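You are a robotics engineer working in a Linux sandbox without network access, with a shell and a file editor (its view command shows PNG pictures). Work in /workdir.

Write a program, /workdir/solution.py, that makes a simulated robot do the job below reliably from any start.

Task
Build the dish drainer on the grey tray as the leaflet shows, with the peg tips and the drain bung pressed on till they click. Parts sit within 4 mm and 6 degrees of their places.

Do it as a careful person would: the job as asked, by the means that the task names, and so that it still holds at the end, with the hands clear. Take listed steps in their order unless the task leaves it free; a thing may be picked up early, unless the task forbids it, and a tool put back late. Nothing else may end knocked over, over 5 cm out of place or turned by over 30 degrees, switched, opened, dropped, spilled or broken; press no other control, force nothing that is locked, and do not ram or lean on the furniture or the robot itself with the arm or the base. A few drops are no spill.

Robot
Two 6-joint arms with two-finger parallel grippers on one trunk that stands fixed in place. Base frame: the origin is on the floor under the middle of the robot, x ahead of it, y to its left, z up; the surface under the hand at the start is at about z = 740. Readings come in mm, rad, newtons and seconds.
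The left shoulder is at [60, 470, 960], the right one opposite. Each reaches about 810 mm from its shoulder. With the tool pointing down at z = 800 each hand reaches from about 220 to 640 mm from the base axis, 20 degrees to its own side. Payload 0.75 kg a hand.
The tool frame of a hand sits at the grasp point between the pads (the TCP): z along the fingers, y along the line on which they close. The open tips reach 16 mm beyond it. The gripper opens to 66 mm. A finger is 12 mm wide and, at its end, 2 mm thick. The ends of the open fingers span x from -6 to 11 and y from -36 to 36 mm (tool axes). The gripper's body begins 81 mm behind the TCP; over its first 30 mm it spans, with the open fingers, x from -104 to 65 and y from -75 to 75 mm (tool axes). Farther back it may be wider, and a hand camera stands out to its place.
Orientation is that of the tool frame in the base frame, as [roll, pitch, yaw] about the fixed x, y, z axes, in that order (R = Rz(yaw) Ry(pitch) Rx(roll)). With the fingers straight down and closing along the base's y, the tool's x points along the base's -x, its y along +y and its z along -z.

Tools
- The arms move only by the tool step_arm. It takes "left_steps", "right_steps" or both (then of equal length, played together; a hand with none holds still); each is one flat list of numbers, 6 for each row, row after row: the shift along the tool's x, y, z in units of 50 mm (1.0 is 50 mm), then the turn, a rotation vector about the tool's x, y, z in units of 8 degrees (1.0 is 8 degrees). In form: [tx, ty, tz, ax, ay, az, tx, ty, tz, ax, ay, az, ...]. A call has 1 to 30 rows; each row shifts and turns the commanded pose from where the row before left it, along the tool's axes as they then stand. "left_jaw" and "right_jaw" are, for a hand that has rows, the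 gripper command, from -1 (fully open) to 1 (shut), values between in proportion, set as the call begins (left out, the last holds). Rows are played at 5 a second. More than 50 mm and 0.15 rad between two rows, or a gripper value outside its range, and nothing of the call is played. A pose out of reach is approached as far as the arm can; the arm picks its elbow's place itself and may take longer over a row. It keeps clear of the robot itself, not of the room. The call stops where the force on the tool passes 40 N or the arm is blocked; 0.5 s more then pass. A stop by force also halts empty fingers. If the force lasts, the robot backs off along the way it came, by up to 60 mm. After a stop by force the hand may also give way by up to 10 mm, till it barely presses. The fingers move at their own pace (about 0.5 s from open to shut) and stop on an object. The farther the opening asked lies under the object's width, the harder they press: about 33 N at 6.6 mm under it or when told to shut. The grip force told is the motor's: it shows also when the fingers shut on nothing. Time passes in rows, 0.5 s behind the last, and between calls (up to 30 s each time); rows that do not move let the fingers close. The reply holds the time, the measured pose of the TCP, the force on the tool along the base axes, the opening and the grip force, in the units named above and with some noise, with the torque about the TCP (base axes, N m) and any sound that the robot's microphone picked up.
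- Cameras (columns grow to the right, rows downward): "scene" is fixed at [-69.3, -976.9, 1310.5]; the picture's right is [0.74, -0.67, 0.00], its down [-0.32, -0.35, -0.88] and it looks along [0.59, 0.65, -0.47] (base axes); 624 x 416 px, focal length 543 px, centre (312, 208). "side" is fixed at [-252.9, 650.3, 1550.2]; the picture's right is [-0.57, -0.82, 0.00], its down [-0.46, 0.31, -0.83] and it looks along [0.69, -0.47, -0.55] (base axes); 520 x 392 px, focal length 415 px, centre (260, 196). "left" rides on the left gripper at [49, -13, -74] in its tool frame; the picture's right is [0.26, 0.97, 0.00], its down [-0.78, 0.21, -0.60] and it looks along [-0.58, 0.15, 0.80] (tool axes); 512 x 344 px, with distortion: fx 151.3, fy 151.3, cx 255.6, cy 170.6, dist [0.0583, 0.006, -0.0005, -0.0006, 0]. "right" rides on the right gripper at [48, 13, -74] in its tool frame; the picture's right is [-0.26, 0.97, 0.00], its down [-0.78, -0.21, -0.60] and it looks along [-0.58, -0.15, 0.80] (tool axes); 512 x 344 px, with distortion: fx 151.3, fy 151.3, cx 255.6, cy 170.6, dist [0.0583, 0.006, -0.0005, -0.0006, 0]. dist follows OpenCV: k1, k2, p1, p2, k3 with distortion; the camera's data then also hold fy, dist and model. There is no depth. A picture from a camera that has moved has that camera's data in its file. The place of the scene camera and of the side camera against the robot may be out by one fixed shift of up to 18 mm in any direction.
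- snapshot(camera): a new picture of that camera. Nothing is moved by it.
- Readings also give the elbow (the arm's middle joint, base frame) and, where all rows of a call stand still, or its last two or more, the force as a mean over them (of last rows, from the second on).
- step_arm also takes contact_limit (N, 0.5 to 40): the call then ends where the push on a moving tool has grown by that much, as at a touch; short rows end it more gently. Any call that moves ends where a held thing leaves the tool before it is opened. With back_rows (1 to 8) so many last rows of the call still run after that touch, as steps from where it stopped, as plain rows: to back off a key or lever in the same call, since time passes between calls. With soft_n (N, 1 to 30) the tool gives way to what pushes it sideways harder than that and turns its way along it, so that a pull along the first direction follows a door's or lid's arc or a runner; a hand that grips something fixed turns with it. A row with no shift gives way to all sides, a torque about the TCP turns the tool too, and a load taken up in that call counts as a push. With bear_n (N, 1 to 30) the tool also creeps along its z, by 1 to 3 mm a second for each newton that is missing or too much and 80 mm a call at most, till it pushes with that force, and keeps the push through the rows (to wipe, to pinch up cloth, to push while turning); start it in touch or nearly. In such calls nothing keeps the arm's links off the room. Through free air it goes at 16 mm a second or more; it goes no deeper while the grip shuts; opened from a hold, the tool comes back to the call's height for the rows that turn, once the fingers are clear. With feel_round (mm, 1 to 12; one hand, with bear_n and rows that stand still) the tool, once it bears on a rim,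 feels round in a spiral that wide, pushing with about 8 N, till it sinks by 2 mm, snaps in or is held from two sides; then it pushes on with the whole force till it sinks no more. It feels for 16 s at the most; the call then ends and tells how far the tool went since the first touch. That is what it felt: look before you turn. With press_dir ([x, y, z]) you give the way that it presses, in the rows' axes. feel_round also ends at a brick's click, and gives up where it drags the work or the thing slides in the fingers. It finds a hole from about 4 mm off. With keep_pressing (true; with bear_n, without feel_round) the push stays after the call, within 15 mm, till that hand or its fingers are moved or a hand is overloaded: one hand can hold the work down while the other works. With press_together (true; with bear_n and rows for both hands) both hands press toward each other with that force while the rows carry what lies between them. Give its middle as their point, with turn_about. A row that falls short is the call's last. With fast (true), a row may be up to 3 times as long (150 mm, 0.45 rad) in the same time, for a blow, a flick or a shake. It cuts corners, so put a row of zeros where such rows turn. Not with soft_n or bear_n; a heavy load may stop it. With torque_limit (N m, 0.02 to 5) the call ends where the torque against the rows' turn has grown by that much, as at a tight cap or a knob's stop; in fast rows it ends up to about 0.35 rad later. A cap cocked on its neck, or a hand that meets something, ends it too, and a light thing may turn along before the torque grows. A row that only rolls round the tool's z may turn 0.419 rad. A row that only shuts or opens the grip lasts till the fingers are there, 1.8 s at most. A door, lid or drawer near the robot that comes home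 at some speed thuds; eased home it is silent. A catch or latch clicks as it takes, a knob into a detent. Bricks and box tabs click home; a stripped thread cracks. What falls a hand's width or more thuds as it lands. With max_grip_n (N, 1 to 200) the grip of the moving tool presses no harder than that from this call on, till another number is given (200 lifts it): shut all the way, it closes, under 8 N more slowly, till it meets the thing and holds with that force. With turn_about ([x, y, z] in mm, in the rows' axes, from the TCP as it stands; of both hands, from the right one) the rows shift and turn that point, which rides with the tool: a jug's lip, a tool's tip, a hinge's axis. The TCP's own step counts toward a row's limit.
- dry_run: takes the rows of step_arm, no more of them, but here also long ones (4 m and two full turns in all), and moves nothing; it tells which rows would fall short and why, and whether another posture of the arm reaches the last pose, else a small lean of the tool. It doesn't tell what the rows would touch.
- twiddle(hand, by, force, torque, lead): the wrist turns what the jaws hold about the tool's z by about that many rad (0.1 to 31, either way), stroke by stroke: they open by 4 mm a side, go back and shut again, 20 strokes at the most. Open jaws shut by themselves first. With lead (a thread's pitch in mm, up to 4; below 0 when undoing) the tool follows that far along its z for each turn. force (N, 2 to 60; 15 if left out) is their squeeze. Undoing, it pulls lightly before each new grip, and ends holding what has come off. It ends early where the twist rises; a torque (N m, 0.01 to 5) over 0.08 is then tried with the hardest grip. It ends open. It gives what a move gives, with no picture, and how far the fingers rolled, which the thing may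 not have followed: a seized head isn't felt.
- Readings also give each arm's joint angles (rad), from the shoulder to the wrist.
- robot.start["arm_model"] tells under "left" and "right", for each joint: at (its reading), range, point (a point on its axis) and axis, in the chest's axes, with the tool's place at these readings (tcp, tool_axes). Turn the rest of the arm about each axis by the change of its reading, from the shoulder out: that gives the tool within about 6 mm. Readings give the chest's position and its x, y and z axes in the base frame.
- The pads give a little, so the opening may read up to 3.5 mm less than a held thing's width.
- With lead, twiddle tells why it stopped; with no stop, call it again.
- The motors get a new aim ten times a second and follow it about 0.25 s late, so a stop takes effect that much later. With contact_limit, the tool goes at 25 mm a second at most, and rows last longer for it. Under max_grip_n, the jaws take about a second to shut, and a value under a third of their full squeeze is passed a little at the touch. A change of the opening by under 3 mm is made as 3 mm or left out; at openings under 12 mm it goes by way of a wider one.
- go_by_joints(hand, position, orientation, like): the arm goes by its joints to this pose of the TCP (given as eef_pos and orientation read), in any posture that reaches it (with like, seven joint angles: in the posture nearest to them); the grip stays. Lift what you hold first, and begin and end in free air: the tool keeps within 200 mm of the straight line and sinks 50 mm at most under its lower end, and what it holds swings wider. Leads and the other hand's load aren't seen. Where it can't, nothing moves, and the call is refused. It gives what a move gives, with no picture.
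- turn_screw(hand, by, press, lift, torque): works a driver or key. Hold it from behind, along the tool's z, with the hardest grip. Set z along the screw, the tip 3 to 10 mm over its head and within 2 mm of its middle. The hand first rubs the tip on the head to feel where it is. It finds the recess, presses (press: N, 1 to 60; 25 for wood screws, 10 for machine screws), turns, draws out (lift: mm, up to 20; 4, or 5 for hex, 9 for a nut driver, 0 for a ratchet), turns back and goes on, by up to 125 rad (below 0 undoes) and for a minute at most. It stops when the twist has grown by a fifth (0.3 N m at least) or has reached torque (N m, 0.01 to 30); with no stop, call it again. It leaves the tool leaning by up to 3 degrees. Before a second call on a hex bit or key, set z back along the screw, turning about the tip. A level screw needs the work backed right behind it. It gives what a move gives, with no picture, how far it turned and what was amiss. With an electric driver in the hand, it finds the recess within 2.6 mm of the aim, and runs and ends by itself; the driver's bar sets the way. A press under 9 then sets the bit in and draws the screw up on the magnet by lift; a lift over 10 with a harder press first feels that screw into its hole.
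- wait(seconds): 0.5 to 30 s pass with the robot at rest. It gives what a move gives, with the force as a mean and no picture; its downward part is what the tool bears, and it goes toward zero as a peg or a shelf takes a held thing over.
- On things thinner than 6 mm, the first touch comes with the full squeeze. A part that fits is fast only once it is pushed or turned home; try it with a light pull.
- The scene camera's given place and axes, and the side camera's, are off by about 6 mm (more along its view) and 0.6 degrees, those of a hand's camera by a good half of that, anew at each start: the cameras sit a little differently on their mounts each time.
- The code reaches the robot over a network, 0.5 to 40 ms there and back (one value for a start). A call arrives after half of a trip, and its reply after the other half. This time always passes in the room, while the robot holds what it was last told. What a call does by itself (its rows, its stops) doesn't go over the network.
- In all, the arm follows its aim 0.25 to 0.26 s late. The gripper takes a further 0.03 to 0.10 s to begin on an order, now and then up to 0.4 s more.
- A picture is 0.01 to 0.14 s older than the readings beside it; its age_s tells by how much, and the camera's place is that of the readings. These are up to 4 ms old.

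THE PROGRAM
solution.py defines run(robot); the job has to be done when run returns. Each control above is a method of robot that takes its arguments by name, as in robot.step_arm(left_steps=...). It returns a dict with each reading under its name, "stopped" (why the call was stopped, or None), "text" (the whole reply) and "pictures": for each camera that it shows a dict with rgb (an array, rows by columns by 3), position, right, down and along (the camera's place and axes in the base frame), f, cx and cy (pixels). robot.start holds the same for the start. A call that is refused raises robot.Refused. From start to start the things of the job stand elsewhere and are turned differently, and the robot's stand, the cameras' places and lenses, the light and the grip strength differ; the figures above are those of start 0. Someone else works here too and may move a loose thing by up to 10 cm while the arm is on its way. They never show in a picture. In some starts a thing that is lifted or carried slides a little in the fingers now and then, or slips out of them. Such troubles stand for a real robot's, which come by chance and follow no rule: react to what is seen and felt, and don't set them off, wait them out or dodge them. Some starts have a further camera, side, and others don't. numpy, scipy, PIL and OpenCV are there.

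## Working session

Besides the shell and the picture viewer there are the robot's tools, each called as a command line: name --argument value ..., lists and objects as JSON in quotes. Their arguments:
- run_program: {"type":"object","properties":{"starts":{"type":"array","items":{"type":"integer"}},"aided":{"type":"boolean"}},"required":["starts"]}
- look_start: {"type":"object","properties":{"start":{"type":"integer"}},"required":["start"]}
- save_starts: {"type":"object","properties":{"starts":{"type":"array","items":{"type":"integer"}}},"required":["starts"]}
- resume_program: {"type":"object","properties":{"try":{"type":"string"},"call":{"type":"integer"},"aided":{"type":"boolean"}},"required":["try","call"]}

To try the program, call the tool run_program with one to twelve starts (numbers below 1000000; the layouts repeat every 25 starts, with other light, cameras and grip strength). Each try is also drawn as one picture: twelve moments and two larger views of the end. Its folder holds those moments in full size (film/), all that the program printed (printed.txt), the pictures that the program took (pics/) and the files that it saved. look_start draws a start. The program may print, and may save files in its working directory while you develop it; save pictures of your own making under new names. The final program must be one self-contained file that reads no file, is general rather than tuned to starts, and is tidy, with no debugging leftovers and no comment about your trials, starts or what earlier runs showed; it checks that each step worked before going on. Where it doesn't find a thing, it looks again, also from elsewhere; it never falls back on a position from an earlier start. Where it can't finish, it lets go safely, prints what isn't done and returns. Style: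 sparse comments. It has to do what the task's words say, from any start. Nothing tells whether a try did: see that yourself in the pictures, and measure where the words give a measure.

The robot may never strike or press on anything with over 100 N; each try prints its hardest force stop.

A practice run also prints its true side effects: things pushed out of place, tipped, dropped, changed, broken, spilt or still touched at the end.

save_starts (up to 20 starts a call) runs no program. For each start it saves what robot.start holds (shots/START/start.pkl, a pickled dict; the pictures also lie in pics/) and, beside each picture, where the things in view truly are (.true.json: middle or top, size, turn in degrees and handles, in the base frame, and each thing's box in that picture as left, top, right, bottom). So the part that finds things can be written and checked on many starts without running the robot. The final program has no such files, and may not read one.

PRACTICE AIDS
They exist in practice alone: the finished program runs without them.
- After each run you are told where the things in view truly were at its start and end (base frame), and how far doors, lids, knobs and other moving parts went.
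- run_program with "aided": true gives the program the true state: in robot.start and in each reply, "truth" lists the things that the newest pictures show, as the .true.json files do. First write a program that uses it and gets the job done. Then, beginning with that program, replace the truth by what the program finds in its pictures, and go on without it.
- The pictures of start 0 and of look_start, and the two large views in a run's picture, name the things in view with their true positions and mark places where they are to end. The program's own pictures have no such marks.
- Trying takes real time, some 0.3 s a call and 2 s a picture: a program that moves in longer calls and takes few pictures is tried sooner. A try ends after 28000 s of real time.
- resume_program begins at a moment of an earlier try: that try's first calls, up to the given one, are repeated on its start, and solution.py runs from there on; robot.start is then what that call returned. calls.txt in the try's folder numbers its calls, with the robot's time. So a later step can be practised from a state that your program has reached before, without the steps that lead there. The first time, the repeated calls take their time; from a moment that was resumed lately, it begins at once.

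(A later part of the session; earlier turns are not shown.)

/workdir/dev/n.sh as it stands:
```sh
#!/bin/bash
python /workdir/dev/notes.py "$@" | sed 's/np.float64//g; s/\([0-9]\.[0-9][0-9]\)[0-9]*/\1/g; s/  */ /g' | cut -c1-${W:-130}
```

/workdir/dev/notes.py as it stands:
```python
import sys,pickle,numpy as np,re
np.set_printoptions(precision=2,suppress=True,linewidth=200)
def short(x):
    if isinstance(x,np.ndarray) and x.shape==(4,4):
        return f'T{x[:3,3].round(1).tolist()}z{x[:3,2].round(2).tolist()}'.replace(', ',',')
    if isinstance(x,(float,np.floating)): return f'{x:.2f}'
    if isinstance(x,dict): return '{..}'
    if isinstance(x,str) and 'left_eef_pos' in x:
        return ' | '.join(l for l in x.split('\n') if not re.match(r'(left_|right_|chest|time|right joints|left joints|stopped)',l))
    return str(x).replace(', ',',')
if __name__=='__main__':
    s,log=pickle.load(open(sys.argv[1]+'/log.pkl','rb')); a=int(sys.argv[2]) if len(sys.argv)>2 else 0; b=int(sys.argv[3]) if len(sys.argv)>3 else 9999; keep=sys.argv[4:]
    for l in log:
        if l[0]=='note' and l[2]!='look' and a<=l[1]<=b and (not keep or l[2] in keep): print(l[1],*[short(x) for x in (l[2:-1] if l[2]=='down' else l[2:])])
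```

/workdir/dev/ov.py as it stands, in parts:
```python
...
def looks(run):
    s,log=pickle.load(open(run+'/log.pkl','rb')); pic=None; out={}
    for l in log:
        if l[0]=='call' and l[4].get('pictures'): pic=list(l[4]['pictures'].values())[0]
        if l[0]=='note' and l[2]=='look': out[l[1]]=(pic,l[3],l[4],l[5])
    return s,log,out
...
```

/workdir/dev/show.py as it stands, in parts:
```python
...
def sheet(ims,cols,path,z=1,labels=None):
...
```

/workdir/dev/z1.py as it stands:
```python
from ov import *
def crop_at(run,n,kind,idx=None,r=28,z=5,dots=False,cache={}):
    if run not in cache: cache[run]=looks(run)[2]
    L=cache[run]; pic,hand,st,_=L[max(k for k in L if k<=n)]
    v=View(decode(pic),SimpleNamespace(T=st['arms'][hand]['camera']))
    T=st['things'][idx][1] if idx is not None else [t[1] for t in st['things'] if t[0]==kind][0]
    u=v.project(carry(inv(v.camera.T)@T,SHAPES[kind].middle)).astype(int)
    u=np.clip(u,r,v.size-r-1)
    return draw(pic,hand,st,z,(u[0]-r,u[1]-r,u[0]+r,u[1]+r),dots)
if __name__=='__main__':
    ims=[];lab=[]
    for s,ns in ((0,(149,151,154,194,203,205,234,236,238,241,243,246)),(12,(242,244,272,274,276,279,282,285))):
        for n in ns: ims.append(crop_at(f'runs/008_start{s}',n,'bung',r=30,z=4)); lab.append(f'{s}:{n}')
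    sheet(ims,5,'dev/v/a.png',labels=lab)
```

View /workdir/dev/v/b.png

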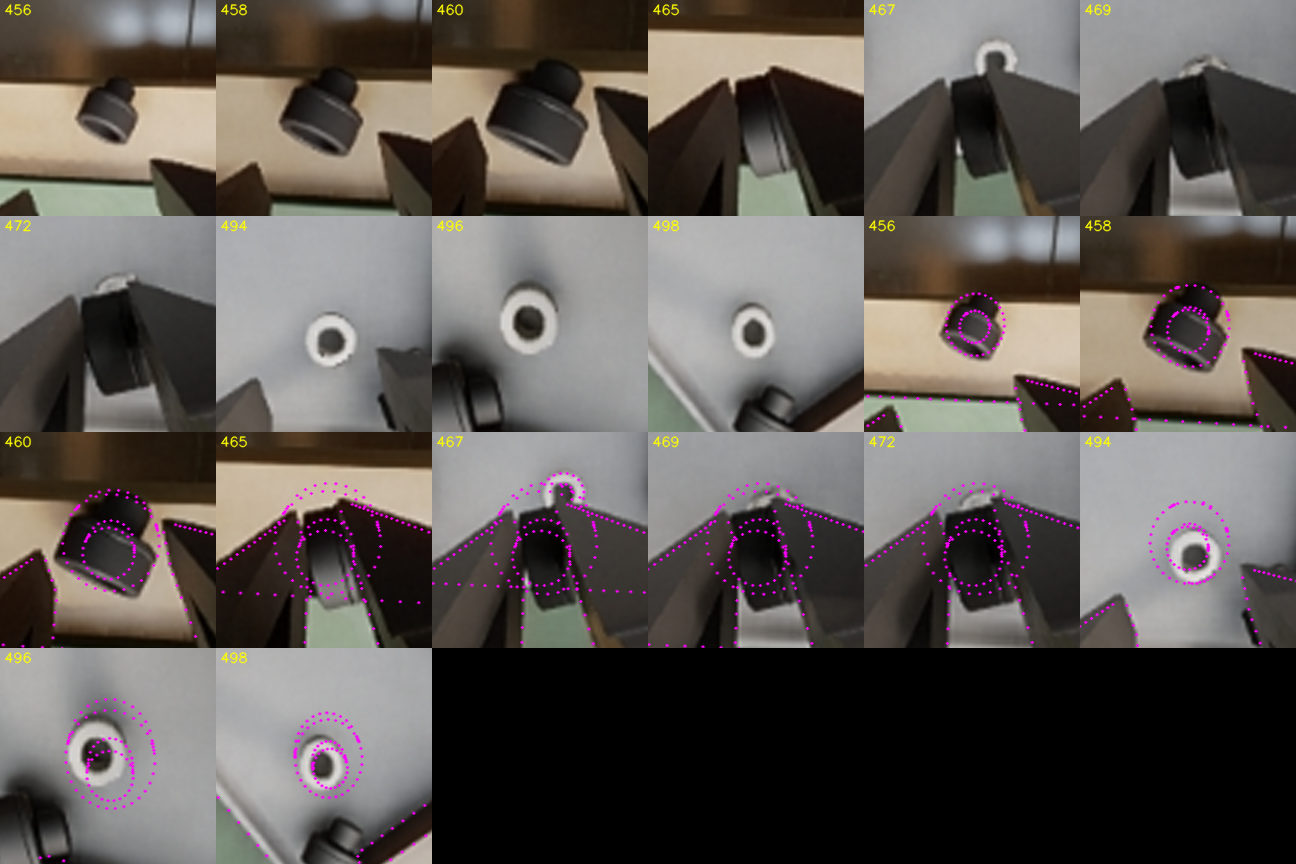

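View /workdir/dev/v/a.png

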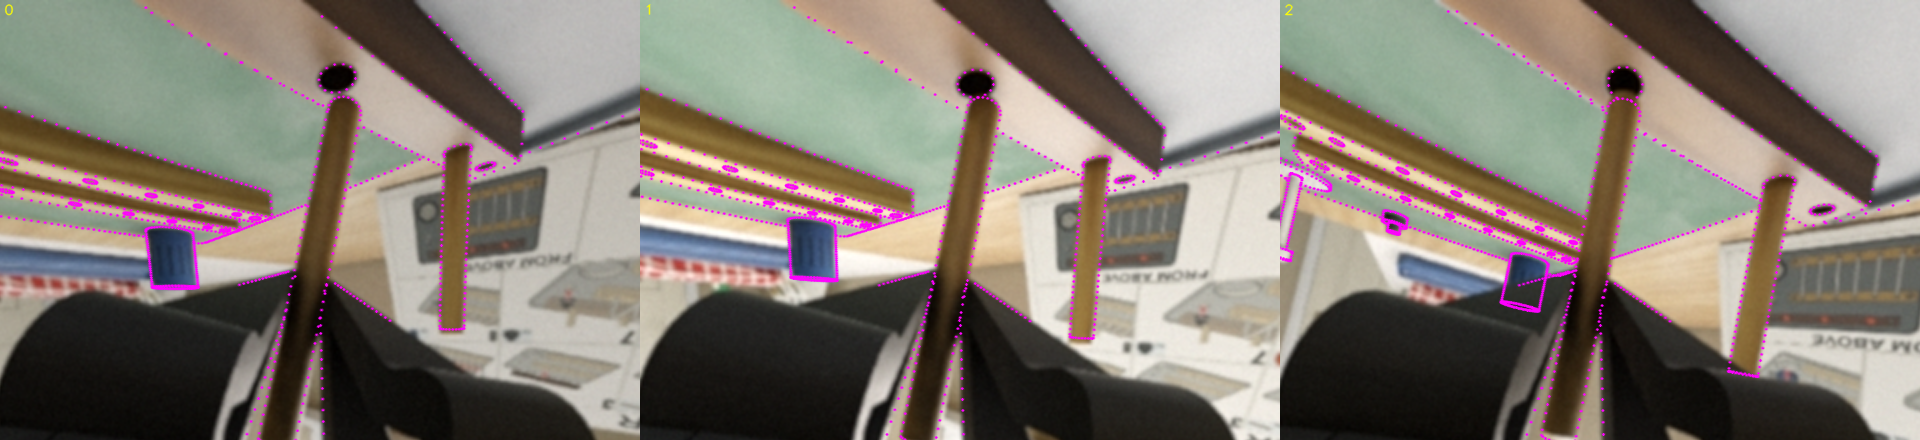

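```bash
cd /workdir; W=100 dev/n.sh runs/010_start4 343 9999 near push setback released find error rechecked | grep -v "near ((" | awk '{ if ($2=="near") {n++; next} else { if(n) print "  near x" n; n=0; print } }' | head -70; echo; W=100 dev/n.sh runs/010_start18 331 9999 near push setback released find error rechecked | awk '{ if ($2=="near") {n++; next} else { if(n) print "  near x" n; n=0; print } }' | head -80
```

```text
343 released peg [ 0.89 0.39 -0.11] 0.68 True
  near x1
371 push 6 [-1.18 -0.79 4.37] [2.5 2. 7.6] 18.50 
372 push 10 [-3.69 -2.19 -1.28] [ 2.8 3. 12.8] 18.50 heard: snap
376 released tip [ 0.51 0.42 -0.52] 0.78 True
  near x1
406 push 6 [-1.75 0.47 4.25] [ 0. -0.9 8.3] 18.50 
407 push 10 [-2.23 0.25 2.84] [ 4. 2.1 15.2] 18.50 
408 push 14 [-4.32 -0.42 -1.31] [-0.1 -0.5 17.8] 18.50 heard: snap
412 released tip [ 0.78 0.27 -0.19] 0.78 True
  near x2
500 setback the tip did not go in
  near x2
578 setback the tip did not go in
  near x2
656 setback the tip did not go in
  near x2
734 setback the tip did not go in
  near x2
812 setback the tip did not go in
826 setback the grip missed the bung
834 find bung 23 0.69 T[272.9,-497.3,745.0]z[0.0,-0.24,0.97] 3
838 find bung 23 0.74 T[271.6,-498.6,748.0]z[0.12,-0.09,0.99] 2
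848 setback the grip missed the bung
856 find bung 23 0.65 T[272.5,-494.3,743.8]z[0.12,-0.1,0.99] 3
860 find bung 23 0.70 T[272.4,-494.5,743.9]z[0.15,-0.07,0.99] 2
870 setback the grip missed the bung
878 find bung 23 0.65 T[271.3,-490.8,744.7]z[0.15,-0.1,0.98] 3
882 find bung 23 0.69 T[271.5,-491.0,744.6]z[0.13,-0.09,0.99] 2
892 setback the grip missed the bung
900 find bung 23 0.63 T[272.4,-486.5,744.1]z[0.09,-0.16,0.98] 3
904 find bung 23 0.66 T[272.0,-487.6,743.4]z[0.14,-0.08,0.99] 2
904 find bung 23 0.63 T[272.3,-487.4,743.1]z[0.13,-0.09,0.99] 5
908 find bung 23 0.67 T[271.4,-488.0,744.2]z[0.15,-0.08,0.98] 2
908 find bung 23 0.60 T[275.4,-490.1,740.5]z[0.0,-0.0,1.0] 7
912 find bung 23 0.65 T[272.2,-486.9,744.6]z[0.06,-0.17,0.98] 2
945 find bung 23 0.63 T[272.0,-487.5,743.8]z[0.15,-0.08,0.99] 25
949 find bung 23 0.66 T[271.5,-488.0,743.6]z[0.16,-0.1,0.98] 2
949 find bung 23 0.63 T[271.8,-487.6,743.9]z[0.15,-0.08,0.99] 27
953 find bung 23 0.66 T[272.2,-487.4,743.3]z[0.11,-0.12,0.99] 2
953 find bung 23 0.60 T[272.3,-487.3,743.3]z[0.13,-0.09,0.99] 29
957 find bung 23 0.69 T[272.3,-487.3,743.5]z[0.07,-0.15,0.99] 2
967 setback the grip missed the bung
977 find bung 23 0.68 T[348.9,-414.6,765.3]z[-0.9,-0.02,-0.43] 3
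981 find bung 23 0.46 T[299.5,-366.8,750.4]z[0.05,-0.22,0.97] 2
981 find bung 23 0.59 T[269.0,-487.6,746.2]z[0.48,0.19,0.86] 5
985 find bung 23 0.67 T[271.9,-485.4,744.0]z[0.12,-0.09,0.99] 2
985 find bung 23 0.57 T[268.9,-487.8,745.8]z[0.47,0.17,0.86] 7
989 find bung 23 0.70 T[272.3,-485.1,743.9]z[0.07,-0.14,0.99] 2
  near x1
1022 released cup [ 0.37 0.14 -0.01] 0.73 True
1024 setback the hoop rail is not where it was
1032 find hoop rail 18 1.09 T[460.3,-415.2,751.3]z[0.0,-0.0,1.0] 3
1045 setback the bung is not where it was
1053 find bung 23 0.59 T[179.2,-383.1,745.0]z[0.29,-0.21,0.94] 3
1053 find bung 23 0.74 T[272.7,-483.6,743.7]z[-0.01,-0.25,0.97] 3
1057 find bung 23 0.72 T[272.1,-485.4,744.0]z[0.08,-0.11,0.99] 2
  near x1
1079 released strainer [ 0.62 0.06 -0.59] 0.80 True

331 released peg [-0.58 1.58 2.1 ] 0.57 True
336 setback the tip is not where it was
348 find tip 22 0.58 T[274.8,104.9,747.8]z[0.24,0.01,0.97] 3
352 find tip 22 0.54 T[277.2,105.3,750.0]z[-0.07,0.05,1.0] 2
352 find tip 22 0.54 T[277.2,105.5,747.0]z[0.03,-0.19,0.98] 5
356 find tip 22 0.59 T[277.0,105.1,749.2]z[-0.05,0.06,1.0] 2
356 find tip 22 0.60 T[277.6,105.5,746.9]z[-0.04,-0.2,0.98] 7
360 find tip 22 0.64 T[277.2,105.7,747.4]z[-0.02,-0.2,0.98] 2
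391 find tip 22 0.58 T[277.1,105.1,749.0]z[-0.05,0.06,1.0] 24
395 find tip 22 0.60 T[277.0,105.1,749.5]z[-0.05,0.06,1.0] 2
395 find tip 22 0.60 T[276.5,106.4,743.9]z[-0.0,0.0,1.0] 26
399 find tip 22 0.62 T[277.8,105.6,747.5]z[-0.03,-0.2,0.98] 2
399 find tip 22 0.65 T[277.6,105.6,746.7]z[-0.01,-0.2,0.98] 28
403 find tip 22 0.58 T[277.8,101.4,759.1]z[-0.16,0.58,-0.8] 2
  near x1
433 push 6 [-1.8 -1.02 4.74] [0.3 1.3 9.1] 18.80 
434 push 10 [-2.71 -0.44 3.32] [ 1.7 1.4 14.9] 18.80 
435 push 14 [-4.87 -1.34 -1.22] [ 0.8 2.2 18.4] 18.80 heard: snap
439 released tip [ 0.9 -0.19 -0.74] 0.72 True
  near x1
463 push 6 [-1.29 -0.93 5.26] [1.9 0.9 8.1] 18.40 
464 push 10 [-2.97 -1.45 3.53] [ 2.5 1. 14.6] 18.40 
465 push 14 [-4.74 -2.35 -0.99] [ 2.4 2.4 18.3] 18.40 heard: snap
469 released tip [ 1.82 -0.38 -0.36] 0.72 True
469 setback no tip can be brought there
471 setback no tip can be brought there
473 setback no tip can be brought there
475 setback no tip can be brought there
477 setback no tip can be brought there
494 setback the tray is not where it was
504 find tray 14 0.86 T[447.5,-259.4,750.7]z[-0.0,-0.02,1.0] 3
  near x2
530 push 6 [0.47 0.01 5.1 ] [ 3. 1.2 11.6] 11.60 
531 push 10 [ 0.58 -0.26 4.8 ] [ 2.8 0.8 14.4] 11.60 
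532 push 14 [-0.31 -1.28 2.48] [ 2.5 1.6 17.3] 11.60 
533 push 18 [-0.42 -1.69 1.77] [ 7.2 4.8 23.1] 11.60 
534 push 22 [-0.5 -1.77 1.68] [ 5.7 3. 25.6] 11.60 
535 push 26 [-1.3 -1.9 1.16] [ 6.5 2.7 29. ] 11.40 
539 released bung [-0.14 0.15 2.31] 0.56 False
539 setback the bung does not sit in its place
554 setback the grip missed the bung
564 find bung 23 0.96 T[414.1,-138.9,761.2]z[0.1,-0.0,0.99] 3
  near x2
600 push 6 [ 0.35 -0.03 4.95] [2.8 1.3 9.9] 11.60 
601 push 10 [ 0.26 -0.13 4.56] [ 4.7 1.6 12.6] 11.60 
602 push 14 [ 0.15 -0.13 2.56] [ 6.1 4.7 16. ] 11.60 
603 push 18 [-0.82 -1.03 -1.08] [ 5.2 3.3 18.4] 11.60 heard: snap
607 released bung [-0.26 -0.67 -0.92] 0.67 True
  near x1
636 released cup [1.18 1.23 1.24] 0.74 True
  near x12
848 setback the strainer did not go in
  near x3
896 setback the strainer slipped out
904 find strainer 16 0.30 T[608.4,-59.1,778.0]z[-0.98,0.07,-0.18] 3
938 find strainer 16 0.47 T[354.6,-481.1,775.7]z[1.0,-0.0,0.01] 19
942 find strainer 16 0.30 T[504.7,-506.6,778.5]z[-0.98,-0.05,-0.18] 2
942 find strainer 16 0.40 T[666.2,-320.4,768.9]z[0.33,0.93,-0.18] 21
946 find strainer 16 0.40 T[710.5,-257.9,744.3]z[0.0,-0.0,1.0] 2
946 find strainer 16 0.30 T[720.1,-77.4,768.8]z[-0.29,-0.94,-0.18] 23
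946 setback no strainer can be brought there
948 setback no strainer can be brought there
950 setback no strainer can be brought there
```

```bash
cd /workdir; python - <<'E'
import sys; sys.path.insert(0,'dev')
from z1 import *
ims=[];lab=[]
def add(st,ns,kind,idx=None,r=36,dots=(0,1)):
    for n in ns:
        for d in dots: ims.append(cv2.resize(crop_at(f'runs/010_start{st}',n,kind,idx,r=r,z=3,dots=d),(216,216))); lab.append(f'{st}:{n}')
s,log,L=looks('runs/010_start4'); ns=[n for n in L if 412<n<440]; print(ns); idx=L[440 if 440 in L else ns[-1]][2]['arms'][L[ns[-1]][1]]['held']; print(idx)
add(4,ns[1:7],'tip',idx)
add(4,[821,838],'bung')
add(18,[336,352,356],'tip',22)
add(18,[521,539,607],'bung')
add(18,[660,896],'strainer',r=90)
sheet(ims,8,'dev/v/a.png',labels=lab)
E
dev/n.sh runs/010_start4 412 450 near down; dev/n.sh runs/010_start18 636 700 near down | tail -22
```

```text
[414, 416, 418, 423, 426, 428, 431, 437]
20
433 near (0,0) [-0.23 -0.8 2.15] 0.70
434 down 0 [-0.33 1.09 -1.07] [0.1 0. 1.2]
439 near (0,0) [-0.35 0.23 1.24] 0.71
440 down 0 [-0.37 0.42 -0.66] [-0.3 0.2 2.2]
445 near ((0.54),(0.84)) [0.95 0.89 2.86] 0.71
446 down 0 [ 0.87 2.07 -1.06] [-1.1 0.8 1.3]
665 down 60 [-0.89 0.87 59.25] [1.4 1.7 2.5]
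666 down 55 [-0.88 0.9 53.93] [ 0.8 -0.3 1.6]
667 down 49 [-1.37 0.75 48.22] [1.2 1.2 1.3]
668 down 41 [-1.19 1.05 40.52] [1.5 0.2 2.7]
669 down 31 [-1.27 1.06 30.5 ] [1.2 0.7 2.5]
670 down 21 [-1.36 1.14 20.18] [0.3 0.7 2.9]
671 down 11 [-1.35 1.23 10.36] [2.2 1.4 2.5]
672 down 0 [0.7 2.94 3.65] [1.6 1.8 7. ]
683 near (0,0) [ 0.3 -0.54 71.31] 0.50
684 down 66.50 [ 0.28 0.45 66.82] [ 1.7 -0.2 2.7]
685 down 63.50 [-0.02 0.37 63.22] [1.2 0.9 3.3]
686 down 60 [ 0.31 0.7 60.13] [1.2 0.9 1. ]
687 down 55 [ 0.32 0.93 55.02] [1.1 1.2 1.9]
688 down 49 [-0.02 0.77 48.39] [1.7 0.7 2.3]
689 down 41 [-0.16 0.52 40.91] [1. 0.7 2.3]
690 down 31 [-0.24 1. 30.69] [0.4 0.1 2.8]
691 down 21 [-0.24 0.96 21.08] [2.1 0.8 2.3]
692 down 11 [-0.44 1.24 10.77] [-0.1 1. 2.6]
693 down 0 [1.44 2.42 3.84] [2. 1.9 6. ]
698 near ((0.54),(0.84)) [ 0.95 0.74 71.69] 0.50
699 down 66.50 [ 0.48 0.15 66.18] [1.9 0.5 2.7]
700 down 63.50 [ 0.99 0.57 62.87] [1.4 0.5 2.7]
```

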